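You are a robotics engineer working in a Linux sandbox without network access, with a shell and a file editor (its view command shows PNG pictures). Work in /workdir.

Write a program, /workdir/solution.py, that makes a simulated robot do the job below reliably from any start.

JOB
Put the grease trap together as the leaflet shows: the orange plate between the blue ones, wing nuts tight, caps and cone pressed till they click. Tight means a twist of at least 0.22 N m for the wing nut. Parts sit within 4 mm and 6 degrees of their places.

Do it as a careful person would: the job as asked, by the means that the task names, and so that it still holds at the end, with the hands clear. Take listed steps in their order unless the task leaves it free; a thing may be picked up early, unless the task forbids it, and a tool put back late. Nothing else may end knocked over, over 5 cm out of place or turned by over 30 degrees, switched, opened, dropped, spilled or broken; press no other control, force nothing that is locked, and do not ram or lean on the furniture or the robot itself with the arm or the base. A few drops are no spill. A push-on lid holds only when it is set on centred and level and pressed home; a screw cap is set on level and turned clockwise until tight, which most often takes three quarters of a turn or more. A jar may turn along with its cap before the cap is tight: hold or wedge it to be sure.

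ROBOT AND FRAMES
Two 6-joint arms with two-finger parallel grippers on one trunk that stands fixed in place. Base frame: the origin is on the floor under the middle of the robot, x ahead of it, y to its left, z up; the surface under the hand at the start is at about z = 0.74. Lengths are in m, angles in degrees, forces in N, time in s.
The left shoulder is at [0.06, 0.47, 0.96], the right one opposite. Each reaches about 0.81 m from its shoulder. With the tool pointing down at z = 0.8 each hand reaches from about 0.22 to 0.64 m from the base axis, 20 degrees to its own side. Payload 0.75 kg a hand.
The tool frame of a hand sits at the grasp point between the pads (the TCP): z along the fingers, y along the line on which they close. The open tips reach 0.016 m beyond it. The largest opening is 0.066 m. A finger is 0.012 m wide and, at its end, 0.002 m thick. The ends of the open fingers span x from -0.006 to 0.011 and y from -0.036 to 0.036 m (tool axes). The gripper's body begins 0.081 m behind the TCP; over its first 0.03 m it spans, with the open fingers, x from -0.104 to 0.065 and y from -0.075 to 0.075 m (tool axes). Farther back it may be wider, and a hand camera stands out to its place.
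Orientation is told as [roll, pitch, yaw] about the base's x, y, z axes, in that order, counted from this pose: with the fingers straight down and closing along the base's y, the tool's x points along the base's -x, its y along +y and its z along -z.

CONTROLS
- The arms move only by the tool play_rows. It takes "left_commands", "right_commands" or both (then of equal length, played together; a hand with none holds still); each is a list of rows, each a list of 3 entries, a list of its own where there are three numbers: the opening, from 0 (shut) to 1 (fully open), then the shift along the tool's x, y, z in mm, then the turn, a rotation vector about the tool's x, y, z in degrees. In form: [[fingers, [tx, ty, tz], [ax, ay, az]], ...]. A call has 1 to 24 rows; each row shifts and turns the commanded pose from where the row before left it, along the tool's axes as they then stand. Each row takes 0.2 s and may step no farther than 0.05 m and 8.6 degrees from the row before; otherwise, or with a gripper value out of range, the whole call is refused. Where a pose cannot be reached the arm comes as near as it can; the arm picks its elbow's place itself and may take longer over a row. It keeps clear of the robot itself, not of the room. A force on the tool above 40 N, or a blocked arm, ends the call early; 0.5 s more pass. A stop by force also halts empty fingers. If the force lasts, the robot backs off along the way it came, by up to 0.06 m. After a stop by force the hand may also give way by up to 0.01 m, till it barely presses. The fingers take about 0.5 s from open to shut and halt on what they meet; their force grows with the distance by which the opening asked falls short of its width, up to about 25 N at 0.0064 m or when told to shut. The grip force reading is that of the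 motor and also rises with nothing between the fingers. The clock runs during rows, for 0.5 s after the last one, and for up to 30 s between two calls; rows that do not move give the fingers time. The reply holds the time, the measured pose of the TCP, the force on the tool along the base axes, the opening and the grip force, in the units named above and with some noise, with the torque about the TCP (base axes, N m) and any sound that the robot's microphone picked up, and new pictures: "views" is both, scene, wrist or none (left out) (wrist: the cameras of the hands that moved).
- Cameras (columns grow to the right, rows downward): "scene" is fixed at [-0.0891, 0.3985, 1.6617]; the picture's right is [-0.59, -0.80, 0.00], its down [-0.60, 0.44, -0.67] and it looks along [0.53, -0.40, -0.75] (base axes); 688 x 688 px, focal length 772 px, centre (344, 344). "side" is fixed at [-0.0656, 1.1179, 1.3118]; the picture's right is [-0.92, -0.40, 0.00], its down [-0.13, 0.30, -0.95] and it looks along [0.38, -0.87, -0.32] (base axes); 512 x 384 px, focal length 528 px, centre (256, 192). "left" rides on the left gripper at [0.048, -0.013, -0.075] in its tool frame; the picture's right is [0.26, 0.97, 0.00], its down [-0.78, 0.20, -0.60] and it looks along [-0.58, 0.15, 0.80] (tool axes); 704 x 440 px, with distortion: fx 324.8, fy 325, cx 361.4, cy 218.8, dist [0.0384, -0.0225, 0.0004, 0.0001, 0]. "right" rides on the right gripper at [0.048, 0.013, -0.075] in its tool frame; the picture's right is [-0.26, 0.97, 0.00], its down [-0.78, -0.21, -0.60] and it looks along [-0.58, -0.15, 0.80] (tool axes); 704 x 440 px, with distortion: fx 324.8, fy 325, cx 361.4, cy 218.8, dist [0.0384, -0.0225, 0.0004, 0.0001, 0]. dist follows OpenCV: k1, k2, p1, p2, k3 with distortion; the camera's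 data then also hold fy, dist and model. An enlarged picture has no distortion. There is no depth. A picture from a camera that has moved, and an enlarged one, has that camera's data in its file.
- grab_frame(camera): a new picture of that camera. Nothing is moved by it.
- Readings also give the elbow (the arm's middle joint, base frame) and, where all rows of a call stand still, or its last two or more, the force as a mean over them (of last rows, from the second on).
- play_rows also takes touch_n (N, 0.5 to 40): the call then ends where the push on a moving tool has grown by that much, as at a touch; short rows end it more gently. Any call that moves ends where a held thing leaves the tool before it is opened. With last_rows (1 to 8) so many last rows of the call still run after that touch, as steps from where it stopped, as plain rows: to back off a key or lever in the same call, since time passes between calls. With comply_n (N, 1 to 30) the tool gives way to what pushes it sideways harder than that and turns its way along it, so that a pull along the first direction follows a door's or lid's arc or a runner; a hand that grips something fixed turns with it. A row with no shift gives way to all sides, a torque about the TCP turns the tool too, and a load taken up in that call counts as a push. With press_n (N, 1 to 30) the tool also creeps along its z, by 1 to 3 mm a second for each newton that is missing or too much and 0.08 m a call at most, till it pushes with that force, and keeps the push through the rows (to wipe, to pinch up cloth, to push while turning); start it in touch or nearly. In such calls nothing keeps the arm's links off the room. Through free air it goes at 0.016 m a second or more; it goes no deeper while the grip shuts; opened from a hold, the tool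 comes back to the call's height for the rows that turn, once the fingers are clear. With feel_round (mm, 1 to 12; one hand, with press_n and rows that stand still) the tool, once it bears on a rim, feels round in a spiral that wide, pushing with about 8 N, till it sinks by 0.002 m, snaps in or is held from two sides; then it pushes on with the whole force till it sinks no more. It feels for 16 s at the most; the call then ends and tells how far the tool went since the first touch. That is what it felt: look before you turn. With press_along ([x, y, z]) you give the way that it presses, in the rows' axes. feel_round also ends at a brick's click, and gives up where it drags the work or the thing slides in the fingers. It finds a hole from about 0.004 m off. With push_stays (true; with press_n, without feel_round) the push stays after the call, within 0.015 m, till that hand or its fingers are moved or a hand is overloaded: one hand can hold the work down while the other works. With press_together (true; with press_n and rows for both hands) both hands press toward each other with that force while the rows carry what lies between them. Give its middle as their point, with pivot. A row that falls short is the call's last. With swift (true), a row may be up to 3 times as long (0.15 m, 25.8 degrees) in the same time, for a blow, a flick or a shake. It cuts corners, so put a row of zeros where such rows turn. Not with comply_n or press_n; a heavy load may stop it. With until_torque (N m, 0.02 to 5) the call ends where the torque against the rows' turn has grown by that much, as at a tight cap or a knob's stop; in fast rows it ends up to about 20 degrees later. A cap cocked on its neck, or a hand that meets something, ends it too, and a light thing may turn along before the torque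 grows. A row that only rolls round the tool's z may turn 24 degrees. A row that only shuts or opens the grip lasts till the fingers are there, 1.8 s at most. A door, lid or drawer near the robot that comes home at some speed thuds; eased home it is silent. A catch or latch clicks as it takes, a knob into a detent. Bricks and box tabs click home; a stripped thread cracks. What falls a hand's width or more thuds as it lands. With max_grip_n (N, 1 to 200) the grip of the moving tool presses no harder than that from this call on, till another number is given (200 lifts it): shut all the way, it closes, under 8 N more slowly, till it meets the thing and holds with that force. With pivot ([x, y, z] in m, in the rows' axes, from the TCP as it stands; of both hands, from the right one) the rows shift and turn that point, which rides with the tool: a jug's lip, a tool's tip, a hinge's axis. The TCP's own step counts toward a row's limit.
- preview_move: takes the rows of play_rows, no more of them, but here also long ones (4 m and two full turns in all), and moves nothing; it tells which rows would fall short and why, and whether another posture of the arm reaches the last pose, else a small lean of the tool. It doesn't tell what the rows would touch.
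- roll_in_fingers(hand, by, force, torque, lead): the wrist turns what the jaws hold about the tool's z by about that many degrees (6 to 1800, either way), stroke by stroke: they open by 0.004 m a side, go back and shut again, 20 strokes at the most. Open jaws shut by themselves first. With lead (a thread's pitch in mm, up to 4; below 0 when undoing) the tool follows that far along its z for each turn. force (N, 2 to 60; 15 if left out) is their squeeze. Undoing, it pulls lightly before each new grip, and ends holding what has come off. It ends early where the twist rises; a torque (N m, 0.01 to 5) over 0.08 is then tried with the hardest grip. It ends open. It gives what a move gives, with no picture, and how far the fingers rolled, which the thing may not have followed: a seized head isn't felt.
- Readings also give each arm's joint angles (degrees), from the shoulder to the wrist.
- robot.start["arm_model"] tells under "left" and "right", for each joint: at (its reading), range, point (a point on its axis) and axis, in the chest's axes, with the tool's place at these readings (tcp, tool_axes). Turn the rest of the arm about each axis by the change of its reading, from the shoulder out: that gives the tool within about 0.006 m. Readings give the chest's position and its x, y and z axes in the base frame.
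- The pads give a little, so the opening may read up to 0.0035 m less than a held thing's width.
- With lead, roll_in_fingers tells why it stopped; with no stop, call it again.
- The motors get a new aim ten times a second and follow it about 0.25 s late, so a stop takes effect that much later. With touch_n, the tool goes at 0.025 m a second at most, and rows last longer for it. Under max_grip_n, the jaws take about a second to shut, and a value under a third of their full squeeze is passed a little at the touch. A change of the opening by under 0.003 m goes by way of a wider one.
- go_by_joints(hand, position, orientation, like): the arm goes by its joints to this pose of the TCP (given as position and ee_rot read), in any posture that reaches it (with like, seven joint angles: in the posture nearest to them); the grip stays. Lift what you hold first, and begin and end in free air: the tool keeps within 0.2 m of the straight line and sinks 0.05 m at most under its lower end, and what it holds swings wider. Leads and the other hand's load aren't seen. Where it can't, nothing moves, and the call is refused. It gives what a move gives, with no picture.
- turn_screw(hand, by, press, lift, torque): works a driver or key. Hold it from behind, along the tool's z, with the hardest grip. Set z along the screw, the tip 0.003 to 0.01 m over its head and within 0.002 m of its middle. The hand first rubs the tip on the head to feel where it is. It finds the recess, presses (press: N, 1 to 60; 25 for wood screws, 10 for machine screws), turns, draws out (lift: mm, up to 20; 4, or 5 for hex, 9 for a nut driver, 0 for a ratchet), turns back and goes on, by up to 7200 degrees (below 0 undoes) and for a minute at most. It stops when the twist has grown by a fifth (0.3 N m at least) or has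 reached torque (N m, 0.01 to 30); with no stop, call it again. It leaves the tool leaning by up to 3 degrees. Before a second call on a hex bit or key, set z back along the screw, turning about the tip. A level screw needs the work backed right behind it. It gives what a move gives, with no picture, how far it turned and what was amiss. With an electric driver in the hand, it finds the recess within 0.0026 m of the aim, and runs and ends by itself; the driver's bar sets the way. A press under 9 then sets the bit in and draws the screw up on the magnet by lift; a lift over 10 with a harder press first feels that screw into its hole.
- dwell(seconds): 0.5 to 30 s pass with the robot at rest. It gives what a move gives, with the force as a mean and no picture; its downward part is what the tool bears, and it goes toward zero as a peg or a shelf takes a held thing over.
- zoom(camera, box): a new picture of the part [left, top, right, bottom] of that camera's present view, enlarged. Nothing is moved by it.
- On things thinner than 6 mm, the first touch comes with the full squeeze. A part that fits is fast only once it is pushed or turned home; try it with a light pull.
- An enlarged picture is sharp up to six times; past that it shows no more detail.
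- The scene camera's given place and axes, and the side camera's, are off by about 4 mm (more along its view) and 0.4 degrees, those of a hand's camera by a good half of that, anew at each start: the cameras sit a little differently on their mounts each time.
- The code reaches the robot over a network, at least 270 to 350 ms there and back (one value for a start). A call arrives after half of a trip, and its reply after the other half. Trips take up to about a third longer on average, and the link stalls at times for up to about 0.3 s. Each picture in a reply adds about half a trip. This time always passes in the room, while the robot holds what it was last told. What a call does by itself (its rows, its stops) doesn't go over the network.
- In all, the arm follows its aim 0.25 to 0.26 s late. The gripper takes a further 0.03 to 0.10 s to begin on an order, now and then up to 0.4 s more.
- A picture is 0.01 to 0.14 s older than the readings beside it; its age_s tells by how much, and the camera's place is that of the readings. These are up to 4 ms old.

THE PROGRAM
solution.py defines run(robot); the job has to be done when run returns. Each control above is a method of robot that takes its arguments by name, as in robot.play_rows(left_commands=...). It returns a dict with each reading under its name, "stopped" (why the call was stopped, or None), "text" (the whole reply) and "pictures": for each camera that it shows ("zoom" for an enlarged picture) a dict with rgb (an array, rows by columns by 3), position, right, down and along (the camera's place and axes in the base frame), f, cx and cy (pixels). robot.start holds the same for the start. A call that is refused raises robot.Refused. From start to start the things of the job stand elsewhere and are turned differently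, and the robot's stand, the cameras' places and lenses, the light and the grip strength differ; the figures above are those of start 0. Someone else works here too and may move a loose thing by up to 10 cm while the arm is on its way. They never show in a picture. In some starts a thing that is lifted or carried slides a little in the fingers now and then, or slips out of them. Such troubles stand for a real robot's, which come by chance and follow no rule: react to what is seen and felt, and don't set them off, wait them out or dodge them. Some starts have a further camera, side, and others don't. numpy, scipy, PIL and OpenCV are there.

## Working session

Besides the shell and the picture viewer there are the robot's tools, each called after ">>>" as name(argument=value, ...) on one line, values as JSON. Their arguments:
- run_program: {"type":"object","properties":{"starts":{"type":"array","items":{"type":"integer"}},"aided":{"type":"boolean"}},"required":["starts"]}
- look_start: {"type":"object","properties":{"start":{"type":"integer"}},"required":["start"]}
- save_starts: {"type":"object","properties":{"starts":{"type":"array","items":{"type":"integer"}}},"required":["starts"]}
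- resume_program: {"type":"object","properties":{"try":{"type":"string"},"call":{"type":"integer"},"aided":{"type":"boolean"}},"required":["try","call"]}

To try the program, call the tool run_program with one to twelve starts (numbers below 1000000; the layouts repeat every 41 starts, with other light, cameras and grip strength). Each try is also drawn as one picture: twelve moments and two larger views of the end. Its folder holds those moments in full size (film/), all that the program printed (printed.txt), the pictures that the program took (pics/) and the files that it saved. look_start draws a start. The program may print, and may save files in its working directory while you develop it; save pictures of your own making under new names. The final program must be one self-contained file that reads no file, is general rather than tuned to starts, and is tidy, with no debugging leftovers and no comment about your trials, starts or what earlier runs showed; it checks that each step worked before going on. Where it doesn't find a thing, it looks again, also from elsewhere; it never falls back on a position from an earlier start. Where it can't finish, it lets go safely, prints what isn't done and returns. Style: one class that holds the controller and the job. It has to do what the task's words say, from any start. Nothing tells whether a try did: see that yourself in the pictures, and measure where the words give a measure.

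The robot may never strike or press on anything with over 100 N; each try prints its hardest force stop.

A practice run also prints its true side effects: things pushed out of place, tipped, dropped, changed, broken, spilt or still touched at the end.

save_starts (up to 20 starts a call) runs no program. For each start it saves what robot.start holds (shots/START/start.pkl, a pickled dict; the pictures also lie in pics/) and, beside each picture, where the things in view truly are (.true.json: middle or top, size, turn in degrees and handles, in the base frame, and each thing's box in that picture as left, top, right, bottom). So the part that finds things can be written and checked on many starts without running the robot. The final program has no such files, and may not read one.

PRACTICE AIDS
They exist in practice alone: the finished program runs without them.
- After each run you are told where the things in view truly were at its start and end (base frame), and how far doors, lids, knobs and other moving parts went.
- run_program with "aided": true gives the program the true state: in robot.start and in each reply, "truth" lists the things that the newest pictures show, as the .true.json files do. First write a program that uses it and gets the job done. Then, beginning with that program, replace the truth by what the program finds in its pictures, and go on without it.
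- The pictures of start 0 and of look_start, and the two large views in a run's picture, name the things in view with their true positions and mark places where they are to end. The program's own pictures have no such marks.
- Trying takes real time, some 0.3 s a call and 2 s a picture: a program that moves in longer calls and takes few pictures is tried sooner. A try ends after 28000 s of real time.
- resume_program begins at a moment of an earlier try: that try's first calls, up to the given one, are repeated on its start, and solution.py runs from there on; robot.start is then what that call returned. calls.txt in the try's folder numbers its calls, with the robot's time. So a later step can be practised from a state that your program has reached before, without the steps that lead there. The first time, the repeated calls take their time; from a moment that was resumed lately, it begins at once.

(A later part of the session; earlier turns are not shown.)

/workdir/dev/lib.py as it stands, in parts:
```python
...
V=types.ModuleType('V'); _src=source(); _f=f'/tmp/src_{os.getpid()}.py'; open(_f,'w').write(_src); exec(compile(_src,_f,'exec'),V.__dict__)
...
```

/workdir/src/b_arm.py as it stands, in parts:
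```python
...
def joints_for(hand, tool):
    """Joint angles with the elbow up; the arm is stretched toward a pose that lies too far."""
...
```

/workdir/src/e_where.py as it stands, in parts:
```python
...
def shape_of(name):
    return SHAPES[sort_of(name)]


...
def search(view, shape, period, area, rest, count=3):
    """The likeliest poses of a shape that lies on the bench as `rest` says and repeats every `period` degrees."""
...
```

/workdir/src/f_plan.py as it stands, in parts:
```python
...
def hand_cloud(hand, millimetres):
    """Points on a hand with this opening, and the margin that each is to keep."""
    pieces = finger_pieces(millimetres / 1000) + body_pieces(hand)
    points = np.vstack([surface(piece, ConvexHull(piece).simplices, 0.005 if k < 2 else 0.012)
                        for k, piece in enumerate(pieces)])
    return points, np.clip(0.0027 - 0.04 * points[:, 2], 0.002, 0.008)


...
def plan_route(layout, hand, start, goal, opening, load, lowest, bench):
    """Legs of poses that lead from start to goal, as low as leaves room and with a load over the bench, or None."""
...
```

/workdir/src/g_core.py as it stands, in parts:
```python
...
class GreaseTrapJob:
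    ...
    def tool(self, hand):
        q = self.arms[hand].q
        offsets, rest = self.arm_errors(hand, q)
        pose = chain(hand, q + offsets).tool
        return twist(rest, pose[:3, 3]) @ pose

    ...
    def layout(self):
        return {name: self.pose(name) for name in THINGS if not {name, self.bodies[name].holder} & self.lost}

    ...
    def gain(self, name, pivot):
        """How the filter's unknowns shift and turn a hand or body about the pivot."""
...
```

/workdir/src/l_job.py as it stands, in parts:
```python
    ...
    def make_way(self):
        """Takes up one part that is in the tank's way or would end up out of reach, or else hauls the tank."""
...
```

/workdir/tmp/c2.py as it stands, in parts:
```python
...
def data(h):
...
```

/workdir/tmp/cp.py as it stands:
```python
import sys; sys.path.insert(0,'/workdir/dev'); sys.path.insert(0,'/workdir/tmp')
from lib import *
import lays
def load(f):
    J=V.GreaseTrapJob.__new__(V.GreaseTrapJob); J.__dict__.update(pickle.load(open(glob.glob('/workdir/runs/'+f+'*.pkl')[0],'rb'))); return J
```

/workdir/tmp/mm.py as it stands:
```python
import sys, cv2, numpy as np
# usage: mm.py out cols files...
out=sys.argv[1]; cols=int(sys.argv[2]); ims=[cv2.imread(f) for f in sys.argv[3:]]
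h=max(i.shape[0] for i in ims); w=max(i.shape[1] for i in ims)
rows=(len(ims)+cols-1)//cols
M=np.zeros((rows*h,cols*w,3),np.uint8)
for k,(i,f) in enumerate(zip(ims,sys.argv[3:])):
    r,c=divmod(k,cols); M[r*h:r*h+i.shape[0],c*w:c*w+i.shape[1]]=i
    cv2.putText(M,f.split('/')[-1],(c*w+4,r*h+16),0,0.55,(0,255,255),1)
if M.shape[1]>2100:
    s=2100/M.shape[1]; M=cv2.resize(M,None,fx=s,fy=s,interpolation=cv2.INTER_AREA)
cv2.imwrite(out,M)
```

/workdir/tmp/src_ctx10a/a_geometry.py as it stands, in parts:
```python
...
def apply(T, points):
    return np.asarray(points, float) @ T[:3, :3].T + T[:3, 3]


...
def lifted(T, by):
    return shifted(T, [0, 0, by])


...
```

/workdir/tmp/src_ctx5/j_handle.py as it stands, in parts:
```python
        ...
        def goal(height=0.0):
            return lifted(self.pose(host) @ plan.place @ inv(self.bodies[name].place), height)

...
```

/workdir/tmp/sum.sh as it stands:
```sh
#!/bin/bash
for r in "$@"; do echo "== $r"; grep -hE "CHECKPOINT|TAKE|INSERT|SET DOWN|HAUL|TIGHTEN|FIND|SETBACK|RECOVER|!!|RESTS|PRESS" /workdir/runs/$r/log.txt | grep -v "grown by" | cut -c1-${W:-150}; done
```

View /workdir/tmp/m.png

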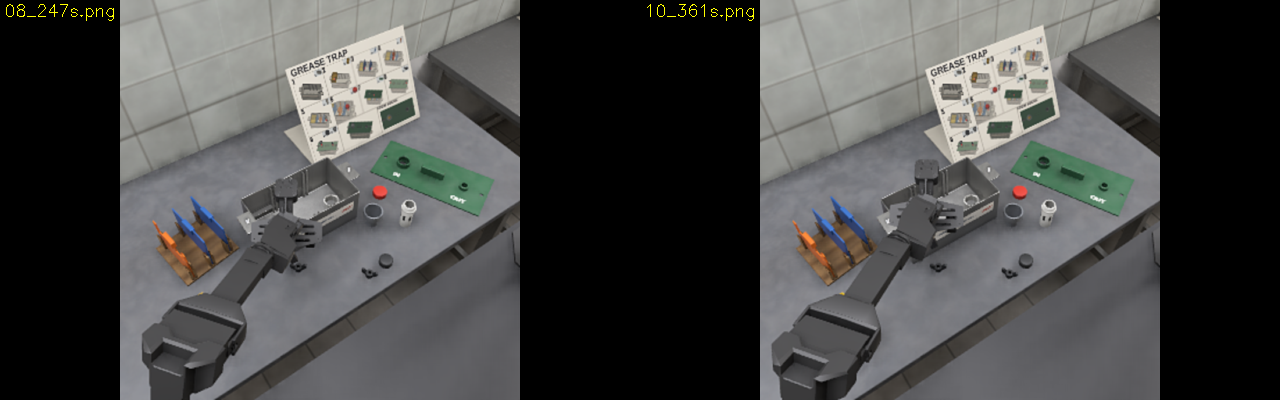

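```bash
cd /workdir/tmp && export OMP_NUM_THREADS=1 && cat > t69b.py <<'E'
from cp import *
J=load('037_start69/cp_116_'); J.plan=None
class Stop(Exception): pass
def trav(hand,goal):
    if hand=='left': J.goal=goal; raise Stop
J.travel=trav; J.arms['right'].parked=True
try: J.make_way()
except Stop: pass
L=J.layout(); goal=J.goal
print(goal[:3,3].round(3))
start=V.lifted(J.tool('left'),.05)
legs=V.plan_route(L,'left',start,goal,.066,[],V.BENCH,J.bench)
pts,m=V.hand_cloud('left',66); sh=V.shape_of('tank')
for leg in legs:
    print('leg')
    for T in leg:
        P=V.apply(T,pts); d,i=sh.tree.query(V.apply(V.inv(L['tank']),P)); k=(d-m).argmin()
        print(T[:3,3].round(3),V.joints_for('left',T).round(0),'hand pt',pts[k]*1000,'tank pt',sh.tree.data[i[k]]*1000,round(d[k]*1000,1))
G=J.gain('left',goal[:3,3])-J.gain('tank',goal[:3,3]); print(np.sqrt(np.diag(G@J.cov@G.T))*1000)
print(np.degrees(J.state[J.arms['left'].rows][:6]),J.state[J.arms['left'].rows][10:]*1000)
print(np.degrees(J.state[J.arms['right'].rows][:6]),J.state[J.arms['right'].rows][10:]*1000)
E
python t69b.py; sed -n 1,186p ../runs/037_start69/log.txt | grep -v " drive\|confirm\|->" | cut -c1-130
```

```text
[0.41 0.04 0.82]
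leg
[0.41 0.04 0.94] [-54.  24.  85.  15.  43. -29.] hand pt [ 8.7 33.  16.5] tank pt [-120.85  -74.73  117.64] 69.0
[0.41 0.04 0.92] [-54.  25.  86.  15.  41. -29.] hand pt [ 8.7 33.  16.5] tank pt [-120.85  -74.73  117.64] 52.8
[0.42 0.04 0.91] [-54.  27.  87.  16.  39. -30.] hand pt [ 8.7 33.  16.5] tank pt [-112.63  -74.9   117.06] 37.9
[0.42 0.04 0.89] [-54.  29.  88.  16.  37. -30.] hand pt [-1.3 33.  16.5] tank pt [-107.54  -74.9   117.08] 23.5
[0.42 0.04 0.87] [-54.  30.  88.  16.  35. -31.] hand pt [-1.3 33.  16.5] tank pt [-106.58  -74.9   116.1 ] 17.2
[0.42 0.04 0.85] [-54.  32.  89.  17.  33. -31.] hand pt [-7.72 41.15 -1.99] tank pt [-115.74  -74.9   117.05] 15.6
[0.41 0.04 0.83] [-54.  34.  90.  17.  31. -32.] hand pt [-12.74  48.47 -17.89] tank pt [-124.49  -74.9   116.38] 14.7
[0.41 0.04 0.82] [-54.  36.  90.  18.  29. -32.] hand pt [-19.91  55.64 -37.11] tank pt [-130.2  -74.9  117.1] 14.1
[2.54 1.77 1.72 8.12 7.5  7.88]
[ 0.57 -1.41  0.81 -1.96  2.13 -2.52] [-9.36  0.43  2.03]
[ 2.24 -1.34  1.57 -4.5  -0.09  0.76] [12.06  5.6   0.62]
[1 t0 r3]    left       ok  m0.72 n477 s2 step [ 2.38 -1.38 -0.14] [-0.05  0.1  -0.27] 
[1 t0 r3] picture v001_left.jpg
[2 t0 r5]    right      ok  m0.78 n457 s3 step [-1.61 -1.26 -0.47] [-0.2   0.36  0.05] 
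[2 t0 r5] picture v002_right.jpg
[2 t0 r5] FIND {'tank', 'nut out', 'cone', 'baffle in', 'baffle out', 'vent', 'pipe', 'weir', 'rack', 'lid', 'basket', 'cap', 'nut
[9 t19 r25] picture v003_scene.jpg
[10 t19 r31] picture v004_scene.jpg
[10 t19 r31]    tank       ok  m0.79 n574 s1 step [ 0.15 -0.04  2.5 ] [0.08 0.19 0.  ] 
[11 t19 r37] picture v005_scene.jpg
[11 t19 r37]    rack       ok  m0.79 n692 s2 step [-0.19  0.07  0.54] [-0.07 -0.16  0.01] 
[11 t19 r37]    baffle in  ok  m0.83 n402 s0 step [ 0.16 -0.14 -0.24] [-0.23 -0.04 -0.07] 
[11 t19 r37]    baffle out ok  m0.82 n414 s0 step [ 0.08 -0.01 -0.25] [-0.17 -0.06 -0.05] 
[11 t19 r37]    weir       ok  m0.74 n443 s0 step [-0.1   0.15 -0.12] [-0.09 -0.08 -0.02] 
[12 t19 r41] picture v006_scene.jpg
[12 t19 r41]    lid        ok  m0.79 n916 s3 step [ 0.05 -0.08  1.28] [-0.17 -0.13  0.03] 
[13 t19 r45] picture v007_scene.jpg
[13 t19 r45]    basket     ok  m0.59 n618 s5 step [ 0.24 -0.02 -0.72] [0.11 0.17 0.05] 
[14 t19 r48] picture v008_scene.jpg
[14 t19 r49]    cone       ok  m0.85 n484 s2 step [-0.03  0.06  0.61] [-0.03 -0.06 -0.24] 
[15 t19 r51] picture v009_scene.jpg
[15 t19 r51]    cap        ok  m0.93 n150 s2 step [ 0.05 -0.03 -0.49] [ 0.05  0.04 -0.01] 
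[16 t19 r54] picture v010_scene.jpg
[16 t19 r54]    pipe       ok  m0.68 n518 s4 step [ 0.16 -0.08  0.11] [0.18 0.16 1.44] 
[17 t19 r56] picture v011_scene.jpg
[17 t19 r56]    vent       ok  m0.85 n246 s5 step [ 0.   -0.    0.01] [0.19 0.17 0.71] 
[18 t19 r60] picture v012_scene.jpg
[18 t19 r60]    nut in     ok  m0.86 n293 s0 step [-0.02  0.01  0.16] [-0.01 -0.01  0.  ] 
[19 t19 r64] picture v013_scene.jpg
[19 t19 r65]    nut out    ok  m0.84 n295 s0 step [-0.02  0.01  0.14] [ 0.01 -0.    0.04] 
[20 t19 r67] picture v014_scene.jpg
[22 t39 r72] picture v015_left.jpg
[22 t39 r72]    rack       ok  m0.81 n62 s6 step [ 6.59 -9.59  7.86] [-0.23 -1.21 -4.  ] 
[23 t39 r74] picture v016_left.jpg
[23 t39 r74] FIND bench [[-0.283, -0.696], [0.075, 0.65]]
[24 t42 r77] CHECKPOINT surveyed
[24 t42 r77] TAKE basket left tilt 0 cost 0.1
[26 t46 r87] picture v017_left.jpg
[26 t46 r87]    tank       BAD m0.03 n37 s0 step [-1.43 -1.59 -0.98] [-0.21 -0.17  0.05] 
[26 t46 r87]    rack       ok  m0.47 n631 s8 step [  1.09 -10.31 -14.45] [ 0.76 -0.24  0.15] 
[26 t46 r87]    basket     ok  m0.47 n460 s6 step [-8.11 -1.52 -1.13] [ 0.31 -0.17 -0.06] 
[29 t52 r94]  opening 0 [7.7]
[31 t54 r99] picture v018_left.jpg
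[31 t54 r99]    tank       BAD m0.42 n21 s7 step [-2.51  0.76 -3.63] [ 0.33  0.32 -0.3 ] 
[31 t54 r99]    rack       BAD m0.23 n197 s2 step [-0.19  0.01 -1.78] [ 0.26  0.26 -0.  ] 
[31 t54 r100]    basket     BAD m0.43 n401 s16 step [-4.74  4.71 -2.4 ] [-1.21  0.9  -0.21] 
[31 t54 r100] SET DOWN basket left [0.37 0.3  0.74]
[33 t60 r110] picture v019_left.jpg
[33 t60 r110]    rack       BAD m0.13 n227 s6 step [-2.39 -3.13  2.35] [ 0.03 -0.24 -0.36] 
[33 t60 r110]    basket     BAD m0.42 n385 s12 step [ 3.03  4.16 -2.82] [-2.45  0.87 -0.36] 
[40 t70 r125]  opening 20.4 [21.0]
[43 t74 r132] picture v020_left.jpg
[43 t74 r132]    tank       BAD m0.35 n67 s10 step [-4.55  0.98 -4.98] [ 0.26  0.87 -0.34] 
[43 t74 r132]    rack       BAD m0.32 n243 s5 step [-1.2  -2.87 -1.95] [-0.3   0.04 -0.27] 
[43 t74 r132]    basket     ok  m0.50 n454 s8 step [ 7.72 -0.98  0.01] [ 0.78 -0.01 -0.05] 
[43 t74 r133] TAKE pipe right tilt 10 cost 0.1
[48 t90 r150] picture v021_right.jpg
[48 t90 r150]    tank       ok  m0.76 n428 s6 step [-9.29  1.22 -1.66] [ 3.07  2.78 -2.7 ] 
[48 t90 r150]    lid        ok  m0.77 n401 s7 step [ 3.21 -0.24 -2.57] [0.3  0.06 0.44] 
[48 t90 r150]    rack       BAD m0.72 n28 s0 step [-0.01  0.05  0.17] [-0.   -0.03  0.03] 
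[50 t95 r156] picture v022_right.jpg
[50 t95 r156]    tank       ok  m0.96 n48 s0 step [-0.55 -0.24  0.55] [ 0.04  0.01 -0.07] 
[50 t95 r156]    rack       ok  m0.81 n395 s2 step [-1.17  0.37  0.98] [ 0.16 -0.11  0.09] 
[50 t95 r156]    pipe       ok  m0.72 n301 s9 step [ 1.18 -0.14 -1.09] [-0.09  0.06 -0.28] 
[50 t95 r156]    cap        ok  m0.93 n69 s3 step [-0.03 -0.12 -0.64] [ 0.08  0.06 -0.09] 
[50 t95 r156]    nut in     ok  m0.87 n100 s0 step [ 0.06 -0.04 -0.05] [ 0.02  0.   -0.13] 
[53 t101 r163]  opening 0 [34.2]
[55 t103 r168] picture v023_right.jpg
[55 t103 r168]    tank       ok  m0.96 n49 s1 step [-0.39 -0.26  0.66] [ 0.01  0.07 -0.07] 
[55 t103 r168]    rack       ok  m0.82 n248 s0 step [-0.23  0.67 -0.04] [0.06 0.07 0.06] 
[55 t103 r168]    pipe       ok  m0.66 n340 s1 step [ 0.78  0.46 -0.76] [-0.41  0.15  0.15] 
[55 t103 r168] SET DOWN pipe right [ 0.37 -0.28  0.74]
[58 t111 r182] picture v024_right.jpg
[58 t111 r182]    tank       ok  m0.58 n94 s2 step [-2.   -0.65 -2.16] [-0.4   0.1   0.17] 
[58 t111 r182]    lid        ok  m0.83 n349 s8 step [-1.34  1.47 -0.96] [ 0.19  0.1  -0.09] 
[58 t111 r182]    pipe       ok  m0.69 n337 s0 step [-0.    0.02 -0.03] [-0.02  0.07  0.18] 
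[65 t121 r197]  opening 47.2 [47.1]
[68 t126 r203] picture v025_right.jpg
[68 t126 r203]    tank       ok  m0.70 n201 s5 step [-0.7  -0.92  0.5 ] [-0.21  0.21  0.06] 
[68 t126 r204]    lid        ok  m0.80 n345 s6 step [-0.12  1.15 -0.53] [ 0.12  0.07 -0.05] 
[68 t126 r204]    pipe       ok  m0.70 n305 s7 step [-2.18 -1.49 -1.06] [ 0.07 -0.    0.27] 
[68 t126 r205] TAKE cap right tilt 20 cost 0.9
[71 t137 r220] picture v026_right.jpg
[71 t137 r220]    tank       ok  m0.95 n76 s3 step [-1.87 -0.57 -0.97] [0.01 0.25 0.08] 
[71 t137 r220]    cap        ok  m0.84 n103 s1 step [-0.06  0.71 -0.34] [-0.02  0.02 -0.02] 
[71 t137 r220]    cone       BAD m0.00 n87 s0 step [ 0.06 -0.09  0.05] [-0.02 -0.    0.  ] 
[71 t137 r220] SETBACK not where it was: cone
[72 t139 r222] CHECKPOINT setback
[72 t139 r222] RECOVER
[74 t141 r225]  opening 74.0 [66.0]
[76 t145 r230] FIND {'cone'}
[80 t158 r245] picture v027_scene.jpg
[80 t158 r246]    tank       ok  m0.79 n572 s3 step [-0.23  0.09 -0.31] [ 0.03 -0.08  0.03] 
[80 t158 r246]    rack       ok  m0.74 n402 s0 step [ 0.03 -0.01  0.06] [ 0.03 -0.03 -0.01] 
[80 t158 r246]    lid        ok  m0.83 n355 s1 step [-0.11 -0.09  0.16] [-0.03 -0.03 -0.04] 
[81 t158 r248] picture v028_scene.jpg
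[81 t158 r248]    cone       ok  m0.87 n457 s2 step [-0.03  0.04  0.34] [-0.07 -0.09  0.24] 
[81 t158 r250] TAKE cap right tilt 20 cost 0.9
[85 t174 r267] picture v029_right.jpg
[85 t174 r267]    tank       ok  m0.95 n63 s1 step [-0.87 -0.33 -0.26] [-0.01  0.1   0.04] 
[85 t174 r267]    cap        ok  m0.87 n106 s1 step [-0.11  0.44 -0.28] [-0.01  0.02  0.01] 
[88 t179 r273]  opening 0 [39.2]
[90 t182 r279] picture v030_right.jpg
[90 t182 r280]    tank       ok  m0.95 n52 s0 step [-0.18 -0.34  0.24] [-0.06  0.06 -0.02] 
[90 t182 r280]    cap        ok  m0.94 n109 s1 step [ 0.84 -0.17 -0.17] [ 0.2  -0.2  -0.19] 
[90 t182 r280] SET DOWN cap right [ 0.49 -0.28  0.74]
[94 t198 r312] picture v031_right.jpg
[94 t198 r312]    tank       ok  m0.71 n82 s31 step [-4.82 -7.12  5.1 ] [ 1.12 -0.51  0.43] 
[94 t198 r312]    lid        BAD m0.87 n351 s63 step [ 1.3   2.45 -1.  ] [-0.7  -0.44  0.42] 
[94 t198 r312]    cap        ok  m0.92 n108 s0 step [-0.03 -0.02  0.03] [ 0.17  0.14 -0.11] 
[102 t210 r335]  opening 48.8 [49.0]
[105 t214 r341] picture v032_right.jpg
[105 t214 r341]    tank       ok  m0.73 n66 s14 step [-2.28 -2.28  2.72] [ 0.44 -0.07  0.46] 
[105 t214 r341]    lid        BAD m0.81 n383 s78 step [ 0.32  3.21 -1.28] [-0.71 -0.65  0.21] 
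[105 t214 r341]    cap        ok  m0.90 n104 s18 step [-0.17 -0.48 -2.77] [-0.   -0.43 -0.16] 
```

```bash
cd /workdir && python tmp/mm.py tmp/m.png 2 runs/037_start69/v015_left.jpg runs/037_start69/v017_left.jpg runs/037_start69/v031_right.jpg runs/037_start69/v032_right.jpg; ls -la runs/03[4-7]*/views.pkl
```

```text
-rw-r--r-- 1 agent agent 16789584 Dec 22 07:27 runs/034_start62/views.pkl
-rw-r--r-- 1 agent agent 62132732 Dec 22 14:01 runs/037_start68/views.pkl
-rw-r--r-- 1 agent agent 14308054 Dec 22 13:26 runs/037_start69/views.pkl
-rw-r--r-- 1 agent agent 53882320 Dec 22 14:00 runs/037_start70/views.pkl
-rw-r--r-- 1 agent agent 57399667 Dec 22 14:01 runs/037_start71/views.pkl
```

View /workdir/tmp/m.png

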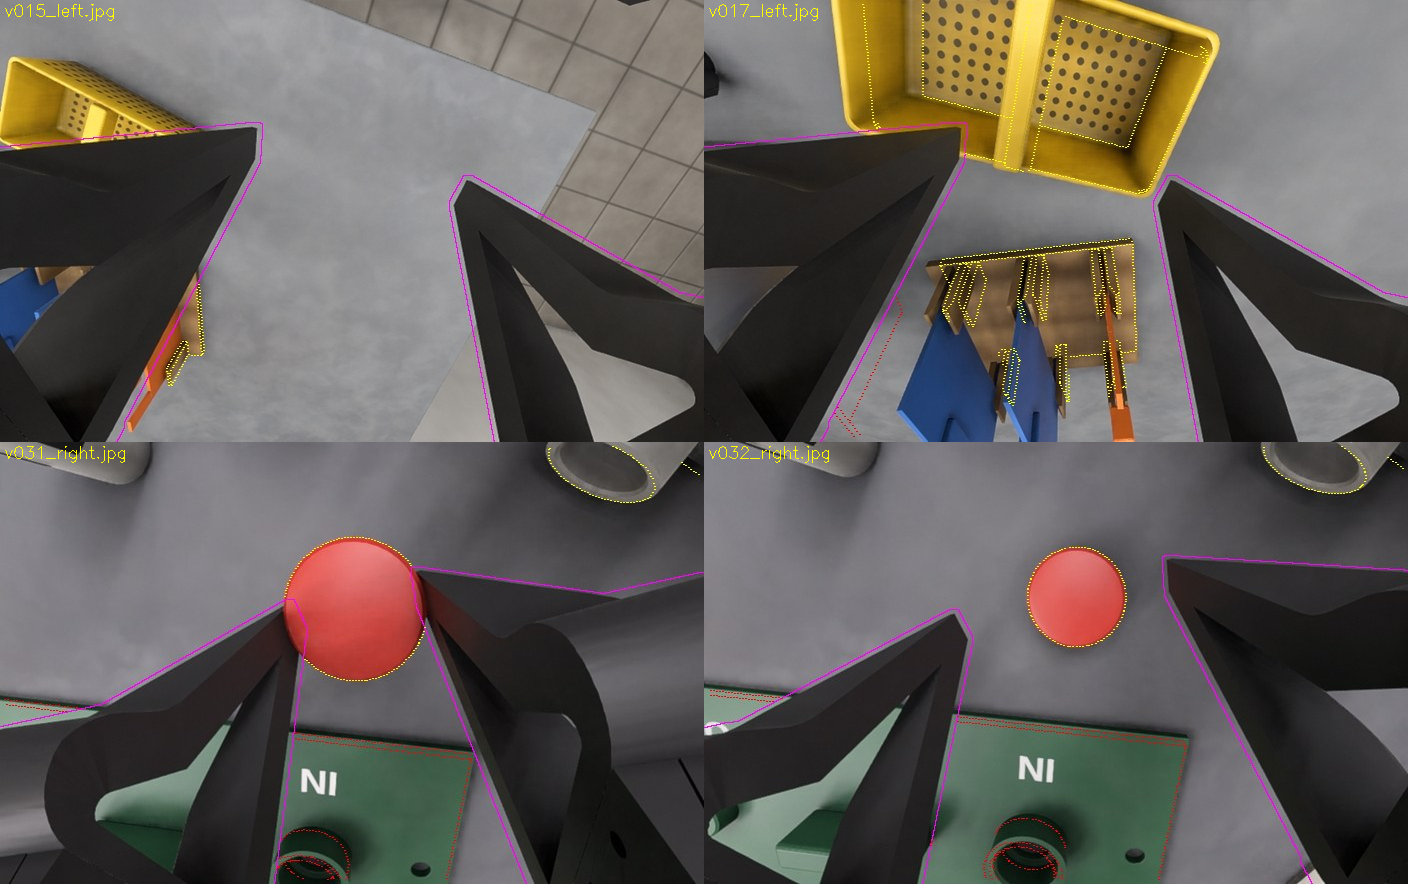

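```bash
cd /workdir && cat > tmp/stats.py <<'E'
import re,sys,glob,numpy as np
rows=[]
for r in sys.argv[1:]:
    pics=[]
    for l in open(f'/workdir/runs/{r}/log.txt'):
        m=re.search(r'picture (v\d+_\w+)',l)
        if m: pics.append((m[1],[]))
        m=re.search(r'\]    (\w+(?: in| out)?) +(ok|BAD) +m([\d.]+) n(\d+) s(\d+)',l)
        if m and pics: pics[-1][1].append((m[1],m[2],float(m[3]),int(m[4]),int(m[5])))
    print('==',r,len(pics))
    for p,f in pics:
        g=[x for x in f if x[3]>=30]
        if not g: continue
        w=sum(x[2]*x[3] for x in g)/sum(x[3] for x in g)
        if w<.6 or any(x[1]=='BAD' or x[4]>20 for x in g): print(p,f'{w:.2f}',' | '.join(f'{x[0]} {x[1]} m{x[2]} n{x[3]} s{x[4]}' for x in g))
E
python tmp/stats.py 037_start68 037_start70 037_start71 035_start64 035_start65 034_start63
```

```text
== 037_start68 146
v010_scene 0.55 pipe ok m0.55 n337 s1
v016_left 0.74 tank ok m0.71 n48 s5 | lid ok m0.9 n36 s2 | basket ok m0.71 n437 s28 | nut in ok m0.8 n104 s8
v044_scene 0.80 tank ok m0.77 n190 s4 | basket ok m0.86 n114 s26
v061_scene 0.79 tank ok m0.8 n105 s3 | baffle out ok m0.79 n120 s23
v086_left 0.72 tank ok m0.66 n299 s5 | lid BAD m0.69 n245 s61 | pipe ok m0.81 n241 s9
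v100_left 0.64 rack ok m0.77 n775 s0 | nut in BAD m0.0 n152 s0
v110_left 0.59 nut in ok m0.59 n193 s4
v140_scene 0.85 tank ok m0.86 n96 s35 | lid ok m0.84 n527 s13 | cone ok m0.88 n111 s5
== 037_start70 134
v007_scene 0.75 basket ok m0.75 n572 s24
v018_left 0.79 tank ok m0.94 n55 s8 | lid ok m0.91 n110 s4 | basket ok m0.75 n413 s29 | nut in ok m0.73 n90 s22
v052_scene 0.76 tank ok m0.77 n306 s3 | baffle in ok m0.76 n484 s32
v058_scene 0.74 tank ok m0.75 n294 s1 | baffle out ok m0.73 n417 s25
v068_left 0.69 rack ok m0.78 n416 s1 | pipe ok m0.57 n320 s21
v071_left 0.75 tank ok m0.73 n145 s28 | pipe ok m0.76 n305 s2
v075_right 0.71 lid ok m0.84 n257 s3 | cap BAD m0.0 n78 s0 | vent ok m0.78 n59 s10 | nut out ok m0.85 n145 s2
== 037_start71 144
v007_scene 0.68 basket ok m0.68 n626 s30
v016_left 0.56 rack ok m0.56 n388 s5
v020_left 0.78 tank ok m0.86 n175 s1 | rack ok m0.83 n192 s3 | basket ok m0.71 n425 s25 | nut in ok m0.81 n76 s2
v024_right 0.86 tank ok m0.91 n58 s0 | cap ok m0.8 n97 s22 | nut in ok m0.88 n155 s8
v032_right 0.84 tank ok m0.76 n185 s3 | lid ok m0.89 n135 s1 | cone ok m0.86 n333 s4 | cap ok m0.9 n83 s22
v034_right 0.75 tank ok m0.78 n51 s4 | lid ok m0.81 n311 s25 | cone ok m0.69 n383 s0
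v049_left 0.75 tank ok m0.7 n346 s1 | lid ok m0.69 n184 s5 | basket ok m0.81 n422 s34
v058_left 0.71 lid ok m0.87 n70 s0 | rack ok m0.73 n512 s1 | tank ok m0.69 n321 s9 | baffle out ok m0.65 n176 s29
v078_left 0.83 pipe ok m0.93 n124 s1 | tank ok m0.72 n110 s26
v080_left 0.75 tank ok m0.68 n199 s7 | lid BAD m0.65 n199 s37 | pipe ok m0.9 n208 s17
v081_right 0.63 lid ok m0.89 n178 s2 | cap BAD m0.0 n91 s0 | vent ok m0.77 n90 s9
v100_left 0.71 lid ok m0.76 n468 s3 | rack ok m0.7 n60 s2 | nut in BAD m0.6 n177 s61
v102_left 0.60 nut in BAD m0.6 n173 s63
v103_left 0.70 lid ok m0.74 n448 s2 | rack ok m0.66 n70 s2 | nut in ok m0.62 n170 s35
v108_left 0.56 nut in ok m0.56 n164 s9
v127_right 0.65 tank ok m0.79 n51 s4 | lid BAD m0.64 n582 s38 | rack ok m0.95 n36 s2 | nut out ok m0.57 n165 s8
v128_right 0.65 tank ok m0.81 n45 s3 | lid ok m0.6 n331 s25 | rack ok m0.86 n58 s2 | nut out ok m0.64 n167 s2
== 035_start64 140
v063_left 0.71 tank ok m0.71 n314 s3 | lid BAD m0.28 n59 s5 | rack ok m0.75 n48 s2 | baffle out ok m0.92 n105 s2
v072_right 0.66 lid ok m0.77 n156 s1 | tank ok m0.77 n157 s27 | pipe ok m0.56 n362 s0
v101_left 0.71 lid ok m0.72 n261 s0 | rack ok m0.8 n615 s2 | nut in BAD m0.37 n177 s6
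v117_scene 0.59 tank ok m0.59 n94 s2
v121_right 0.58 nut out ok m0.58 n206 s3
v122_right 0.56 lid ok m0.47 n92 s0 | nut out ok m0.61 n150 s5
v124_right 0.59 tank ok m0.74 n50 s3 | lid ok m0.59 n359 s17 | nut out ok m0.54 n198 s4
v125_right 0.59 tank ok m0.7 n50 s5 | lid ok m0.6 n352 s19 | nut out ok m0.54 n206 s8
v126_right 0.60 tank ok m0.74 n49 s6 | lid ok m0.61 n355 s18 | nut out ok m0.54 n199 s5
v128_right 0.59 tank ok m0.76 n49 s6 | lid ok m0.59 n368 s15 | nut out ok m0.55 n177 s2
v129_right 0.60 tank ok m0.77 n52 s6 | lid ok m0.6 n354 s21 | nut out ok m0.56 n178 s1
v130_right 0.58 lid ok m0.62 n259 s3 | nut out ok m0.52 n167 s1
v136_right 0.51 tank BAD m0.42 n120 s4 | lid ok m0.54 n151 s4 | vent ok m0.6 n78 s12
v137_right 0.56 tank ok m0.48 n118 s9 | lid ok m0.64 n63 s3 | vent ok m0.59 n130 s1
v138_right 0.63 lid ok m0.7 n353 s1 | vent BAD m0.43 n127 s12
== 035_start65 150
v028_left 0.71 tank ok m0.73 n384 s12 | rack ok m0.69 n361 s36
v038_left 0.78 tank ok m0.78 n128 s3 | rack ok m0.79 n513 s23 | pipe ok m0.75 n279 s3
v048_left 0.55 rack BAD m0.34 n161 s14 | nut in ok m0.8 n138 s4
v067_scene 0.72 tank ok m0.8 n182 s10 | baffle in ok m0.7 n582 s27
v073_scene 0.75 tank ok m0.74 n192 s4 | baffle out ok m0.76 n528 s22
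v074_left 0.73 tank ok m0.7 n347 s25 | baffle out ok m0.79 n181 s5
v087_left 0.67 pipe ok m0.63 n311 s36 | tank ok m0.8 n102 s5
v088_scene 0.64 tank ok m0.57 n223 s3 | pipe ok m0.86 n69 s27
v092_left 0.79 pipe ok m0.86 n82 s35 | tank ok m0.72 n89 s32
v096_right 0.67 tank BAD m0.43 n229 s1 | rack ok m0.79 n286 s4 | pipe ok m0.68 n135 s4 | cap ok m0.88 n93 s1
v114_left 0.57 nut in ok m0.57 n158 s7
v124_right 0.72 tank ok m0.66 n96 s9 | nut out ok m0.67 n150 s8 | vent ok m0.81 n140 s28
v129_scene 0.58 tank ok m0.58 n83 s14
v131_right 0.72 nut out ok m0.7 n174 s8 | tank ok m0.79 n35 s22
v132_right 0.46 lid BAD m0.0 n91 s0 | nut out ok m0.75 n145 s12
v133_right 0.67 tank ok m0.8 n48 s21 | lid BAD m0.73 n572 s54 | rack ok m0.48 n169 s7 | nut out ok m0.65 n184 s4
v134_right 0.65 tank ok m0.78 n45 s19 | lid BAD m0.66 n345 s36 | rack ok m0.48 n78 s7 | nut out ok m0.68 n174 s7
v136_right 0.74 tank ok m0.8 n48 s5 | lid ok m0.72 n342 s23 | rack ok m0.97 n62 s1 | nut out ok m0.68 n177 s3
v137_right 0.73 tank ok m0.82 n47 s5 | lid ok m0.7 n340 s22 | rack ok m0.95 n67 s5 | nut out ok m0.67 n170 s1
== 034_start63 134
v029_right 0.83 nut out ok m0.83 n186 s36
v040_left 0.79 tank ok m0.75 n213 s6 | rack ok m0.84 n536 s3 | basket ok m0.75 n412 s29
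v066_right 0.58 lid ok m0.52 n82 s2 | tank ok m0.77 n125 s15 | pipe ok m0.53 n368 s0
v067_scene 0.75 tank ok m0.75 n85 s29
v069_right 0.69 pipe ok m0.66 n200 s26 | tank ok m0.8 n63 s6
v070_right 0.70 tank ok m0.71 n375 s20 | lid ok m0.66 n289 s16 | pipe ok m0.72 n297 s21
v094_left 0.30 lid BAD m0.41 n300 s31 | nut in BAD m0.17 n256 s6
v095_left 0.64 lid BAD m0.41 n270 s30 | rack ok m0.83 n825 s1 | nut in BAD m0.18 n196 s13
v098_left 0.76 lid ok m0.7 n236 s3 | rack ok m0.84 n859 s2 | nut in BAD m0.43 n182 s11
v117_right 0.59 nut out ok m0.57 n220 s2 | tank ok m0.72 n34 s4
v120_right 0.59 lid ok m0.62 n364 s1 | nut out ok m0.54 n258 s0
v121_right 0.59 lid ok m0.61 n375 s0 | nut out ok m0.55 n260 s1
v122_right 0.59 lid ok m0.63 n401 s1 | nut out ok m0.54 n261 s0
v131_right 0.73 tank BAD m0.62 n157 s49 | vent ok m0.83 n186 s3
```

```bash
cd /workdir && for r in 037_start68 037_start70 037_start71; do W=170 bash tmp/sum.sh $r | grep -v "CHECKPOINT\|INSERT\|SET DOWN"; done
```

```text
== 037_start68
[2 t0 r5] FIND {'cap', 'tank', 'basket', 'nut in', 'rack', 'baffle in', 'lid', 'baffle out', 'weir', 'vent', 'pipe', 'nut out', 'cone'}
[19 t15 r64] FIND bench [[-0.281, -0.692], [0.075, 0.694]]
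[20 t32 r68] TAKE basket left tilt 0 cost 0.1
[44 t79 r141] TAKE cap right tilt 20 cost 0.7
[69 t135 r224] TAKE nut in left tilt 10 cost 0.2
[92 t184 r297] TAKE nut out right tilt 0 cost 0.0
[113 t225 r362] TAKE cone right tilt 0 cost 0.0
[132 t260 r420] HAUL [0.38 0.02 0.74]
[163 t318 r512] TAKE basket left tilt 0 cost 0.1
[200 t375 r599] RESTS -1.2
[206 t384 r610] TAKE baffle in left tilt 35 cost 4.5
[212 t397 r626]   !! play_rows stopped in row 9 (left hand): the held thing left the tool; the commanded pose is now the measured one {}
[212 t397 r626] SETBACK the move was stopped: stopped in row 9 (left hand): the held thing left the tool; the commanded pose is now the measured one
[213 t398 r627] RECOVER
[219 t407 r636] FIND {'baffle in'}
[227 t429 r665] TAKE baffle in left tilt 35 cost 4.4
[266 t488 r779] RESTS -0.8
[272 t496 r797] TAKE baffle out left tilt 35 cost 2.0
[309 t550 r905] RESTS -0.7
[315 t558 r921] TAKE weir left tilt 28 cost 1.2
[349 t608 r1018] RESTS -0.8
[355 t617 r1033] TAKE pipe left tilt 28 cost 4.8
[376 t673 r1159]   !! play_rows None {'the left tool went since the first touch': [-0.0013, 0.0009, -0.0004]}
[376 t673 r1159] PRESS 9 height 21.0 clicked set() [-4.3   6.    7.4  -0.24 -0.34  0.08]
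[392 t707 r1246]   !! play_rows None {'the left tool went since the first touch': [-0.0018, 0.0012, -0.0003]}
[392 t707 r1246] PRESS 9 height 20.7 clicked set() [-5.3   5.9   7.7  -0.15 -0.39  0.05]
[405 t724 r1291]   !! play_rows stopped in row 4 (left hand): it sank and bears again, or is held from two sides; the commanded pose is now the measured one {'the left to
[405 t724 r1291] PRESS 9 height -0.5 clicked set() [ 5.7  -6.6   4.9   0.42  0.15 -0.15]
[407 t725 r1295] RESTS 0.8
[413 t734 r1309] TAKE cap right tilt 0 cost 0.3
[441 t785 r1391]   !! play_rows None {'heard': 'snap'}
[441 t785 r1391] RESTS -0.4
[446 t793 r1403] TAKE lid right tilt 10 cost 0.9
[483 t848 r1494] RESTS 0.8
[489 t856 r1506] TAKE nut in left tilt 0 cost 1.3
[494 t872 r1521] SETBACK not where it was: nut in
[495 t874 r1523] RECOVER
[499 t880 r1529] FIND {'nut in'}
[503 t890 r1542] TAKE nut in left tilt 0 cost 2.2
[524 t942 r1626]   !! play_rows None {'the left tool went since the first touch': [-0.0002, 0.0003, -0.0005]}
[524 t942 r1626] PRESS 5 height 6.2 clicked {'cap'} [-5.3   1.7   9.7  -0.16 -0.14 -0.02]
[526 t943 r1630] RESTS 6.6
[533 t956 r1649] TIGHTEN nut in
[578 t1094 r1853]   !! play_rows stopped in row 12 (left hand): the torque grew by the amount asked; the commanded pose is now the measured one {}
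[588 t1109 r1876] TAKE nut out right tilt 0 cost 1.3
[610 t1160 r1961]   !! play_rows stopped in row 4 (right hand): it sank and bears again, or is held from two sides; the commanded pose is now the measured one {'the right
[610 t1160 r1961] PRESS 5 height 7.5 clicked {'cap'} [-1.1  -1.8   0.9   0.22 -0.22  0.03]
[612 t1161 r1965] RESTS 7.9
[619 t1174 r1987] TIGHTEN nut out
[664 t1317 r2217]   !! play_rows stopped in row 13 (right hand): the torque grew by the amount asked; the commanded pose is now the measured one {}
[674 t1332 r2245] TAKE cone right tilt 35 cost 2.0
[704 t1384 r2333]   !! play_rows None {'heard': 'snap'}
[704 t1384 r2333] RESTS 0.7
[709 t1392 r2344] TAKE vent right tilt 0 cost 1.0
[734 t1435 r2408]   !! play_rows None {'heard': 'snap'}
[734 t1435 r2408] RESTS -1.3
== 037_start70
[2 t0 r5] FIND {'tank', 'nut out', 'lid', 'weir', 'vent', 'baffle in', 'rack', 'basket', 'cone', 'cap', 'pipe', 'nut in', 'baffle out'}
[23 t42 r82] FIND bench [[-0.282, -0.684], [0.075, 0.693]]
[24 t45 r85] TAKE basket left tilt 0 cost 0.2
[47 t90 r150] TAKE cap right tilt 20 cost 0.9
[76 t154 r242] TAKE nut in left tilt 10 cost 0.5
[101 t204 r321] TAKE nut out right tilt 0 cost 0.1
[125 t252 r396] TAKE cone right tilt 0 cost 0.0
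[146 t290 r453] HAUL [0.38 0.02 0.74]
[179 t352 r551] TAKE basket left tilt 0 cost 0.2
[215 t411 r635] RESTS 1.2
[222 t420 r649] TAKE baffle in left tilt 20 cost 2.7
[257 t472 r737] RESTS -1.6
[263 t480 r759] TAKE baffle out left tilt 28 cost 1.7
[305 t541 r897] RESTS -1.4
[311 t551 r912] TAKE weir left tilt 20 cost 0.6
[352 t612 r1027] RESTS -1.4
[358 t621 r1046] TAKE pipe left tilt 28 cost 5.0
[383 t683 r1180]   !! play_rows None {'the left tool went since the first touch': [0.0012, -0.0029, -0.0019]}
[383 t683 r1180] PRESS 9 height -3.1 clicked set() [ 3.1  -6.7  12.5   0.25  0.28 -0.09]
[386 t696 r1214]   !! play_rows stopped in row 4 (left hand): it sank and bears again, or is held from two sides; the commanded pose is now the measured one {'the left to
[386 t696 r1214] PRESS 15 height -2.6 clicked set() [ 5.4  -6.2   2.5   0.32  0.14 -0.11]
[388 t697 r1220] RESTS 2.6
[394 t706 r1234] TAKE cap right tilt 10 cost 0.6
[399 t722 r1253] SETBACK not where it was: cap
[400 t724 r1254] RECOVER
[404 t730 r1261] FIND {'cap'}
[408 t740 r1278] TAKE cap right tilt 0 cost 0.3
[432 t782 r1348]   !! play_rows None {'heard': 'snap'}
[432 t782 r1348] RESTS -0.3
[437 t790 r1359] TAKE lid right tilt 20 cost 1.0
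[471 t845 r1452] RESTS 1.8
[477 t854 r1465] TAKE nut in left tilt 0 cost 1.4
[501 t913 r1558]   !! play_rows None {'the left tool went since the first touch': [0.0003, -0.0001, -0.0006]}
[501 t913 r1558] PRESS 5 height 7.7 clicked {'cap'} [ 0.8  -5.8   9.2   0.35  0.12 -0.04]
[503 t914 r1563] RESTS 8.1
[510 t928 r1584] TIGHTEN nut in
[557 t1080 r1816]   !! play_rows stopped in row 11 (left hand): the torque grew by the amount asked; the commanded pose is now the measured one {}
[571 t1102 r1851] TAKE nut out right tilt 0 cost 1.3
[597 t1155 r1927]   !! play_rows stopped in row 4 (right hand): it sank and bears again, or is held from two sides; the commanded pose is now the measured one {'the right
[597 t1155 r1927] PRESS 5 height 7.5 clicked {'cap'} [ 2.1   3.6   3.3   0.06 -0.1  -0.05]
[599 t1156 r1934] RESTS 7.6
[606 t1170 r1957] TIGHTEN nut out
[656 t1313 r2173]   !! play_rows stopped in row 10 (right hand): the torque grew by the amount asked; the commanded pose is now the measured one {}
[669 t1333 r2213] TAKE cone right tilt 35 cost 1.9
[698 t1384 r2295]   !! play_rows None {'heard': 'snap'}
[698 t1384 r2295] RESTS -0.1
[703 t1394 r2311] TAKE vent right tilt 0 cost 1.0
[730 t1439 r2377]   !! play_rows None {'heard': 'snap'}
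[730 t1439 r2377] RESTS -0.9
== 037_start71
[2 t0 r5] FIND {'pipe', 'nut out', 'rack', 'cone', 'baffle out', 'nut in', 'weir', 'cap', 'lid', 'vent', 'basket', 'tank', 'baffle in'}
[28 t52 r93] FIND bench [[-0.282, -0.678], [0.075, 0.677]]
[29 t54 r97] TAKE basket left tilt 0 cost 0.1
[48 t90 r151] TAKE cap right tilt 0 cost 0.4
[73 t151 r249] TAKE nut in left tilt 10 cost 3.1
[99 t214 r341] TAKE cone right tilt 0 cost 0.0
[120 t259 r409] TAKE nut out right tilt 0 cost 0.2
[139 t292 r458] HAUL [0.39 0.02 0.74]
[173 t357 r557] TAKE basket left tilt 0 cost 0.1
[205 t409 r630] RESTS 2.6
[211 t417 r640] TAKE baffle in left tilt 20 cost 3.0
[251 t474 r734] RESTS -1.2
[257 t483 r755] TAKE baffle out left tilt 28 cost 1.9
[298 t540 r886] RESTS 0.4
[304 t548 r901] TAKE weir left tilt 20 cost 0.6
[342 t604 r1007] RESTS -1.0
[348 t612 r1026] TAKE pipe left tilt 28 cost 5.2
[371 t670 r1150]   !! play_rows None {'the left tool went since the first touch': [0.0021, -0.0034, -0.0006]}
[371 t670 r1150] PRESS 9 height 20.0 clicked set() [ 2.5  -2.8  13.1   0.35  0.54 -0.18]
[384 t687 r1197]   !! play_rows stopped in row 4 (left hand): it sank and bears again, or is held from two sides; the commanded pose is now the measured one {'the left to
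[384 t687 r1197] PRESS 9 height -0.5 clicked set() [-1.    1.   -0.2   0.01 -0.13  0.09]
[387 t707 r1249]   !! play_rows None {'the left tool went since the first touch': [-0.0023, 0.0041, -0.0007]}
[387 t707 r1249] PRESS 15 height -1.0 clicked set() [-5.6   6.9   9.2  -0.16 -0.08  0.13]
[389 t708 r1255] RESTS 2.2
[395 t716 r1269] TAKE cap right tilt 0 cost 0.3
[400 t736 r1292] SETBACK not where it was: cap
[401 t738 r1293] RECOVER
[405 t744 r1299] FIND {'cap'}
[409 t752 r1313] TAKE cap right tilt 0 cost 0.3
[432 t790 r1378]   !! play_rows None {'heard': 'snap'}
[432 t790 r1378] RESTS -0.2
[437 t798 r1389] TAKE lid right tilt 20 cost 1.0
[466 t844 r1468] RESTS 0.7
[472 t853 r1481] TAKE nut in left tilt 0 cost 1.4
[491 t895 r1533] SETBACK the nut in has slid in the fingers
[492 t899 r1535] RECOVER
[503 t927 r1595]   !! play_rows None {'the left tool went since the first touch': [0.0001, -0.0001, -0.0009]}
[503 t927 r1595] PRESS 5 height 6.6 clicked {'cap'} [-9.    6.9  10.9  -0.11 -0.1  -0.01]
[505 t928 r1600] RESTS 5.3
[512 t941 r1619] TIGHTEN nut in
[565 t1090 r1837]   !! play_rows stopped in row 9 (left hand): the torque grew by the amount asked; the commanded pose is now the measured one {}
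[579 t1111 r1870] TAKE nut out right tilt 0 cost 1.9
[602 t1178 r1978]   !! play_rows None {'the right tool went since the first touch': [0.0002, 0.0, -0.0012]}
[602 t1178 r1978] PRESS 5 height 6.7 clicked {'cap'} [-7.6  -3.6   7.    0.26 -0.07  0.  ]
[604 t1179 r1983] RESTS 6.4
[611 t1192 r2003] TIGHTEN nut out
[661 t1334 r2218]   !! play_rows stopped in row 11 (right hand): the torque grew by the amount asked; the commanded pose is now the measured one {}
[675 t1355 r2263] TAKE cone right tilt 35 cost 2.0
[700 t1400 r2340]   !! play_rows None {'heard': 'snap'}
[700 t1400 r2340] RESTS 0.0
[705 t1408 r2352] TAKE vent right tilt 0 cost 1.0
[731 t1456 r2424]   !! play_rows None {'heard': 'snap'}
[731 t1456 r2424] RESTS -1.4
```

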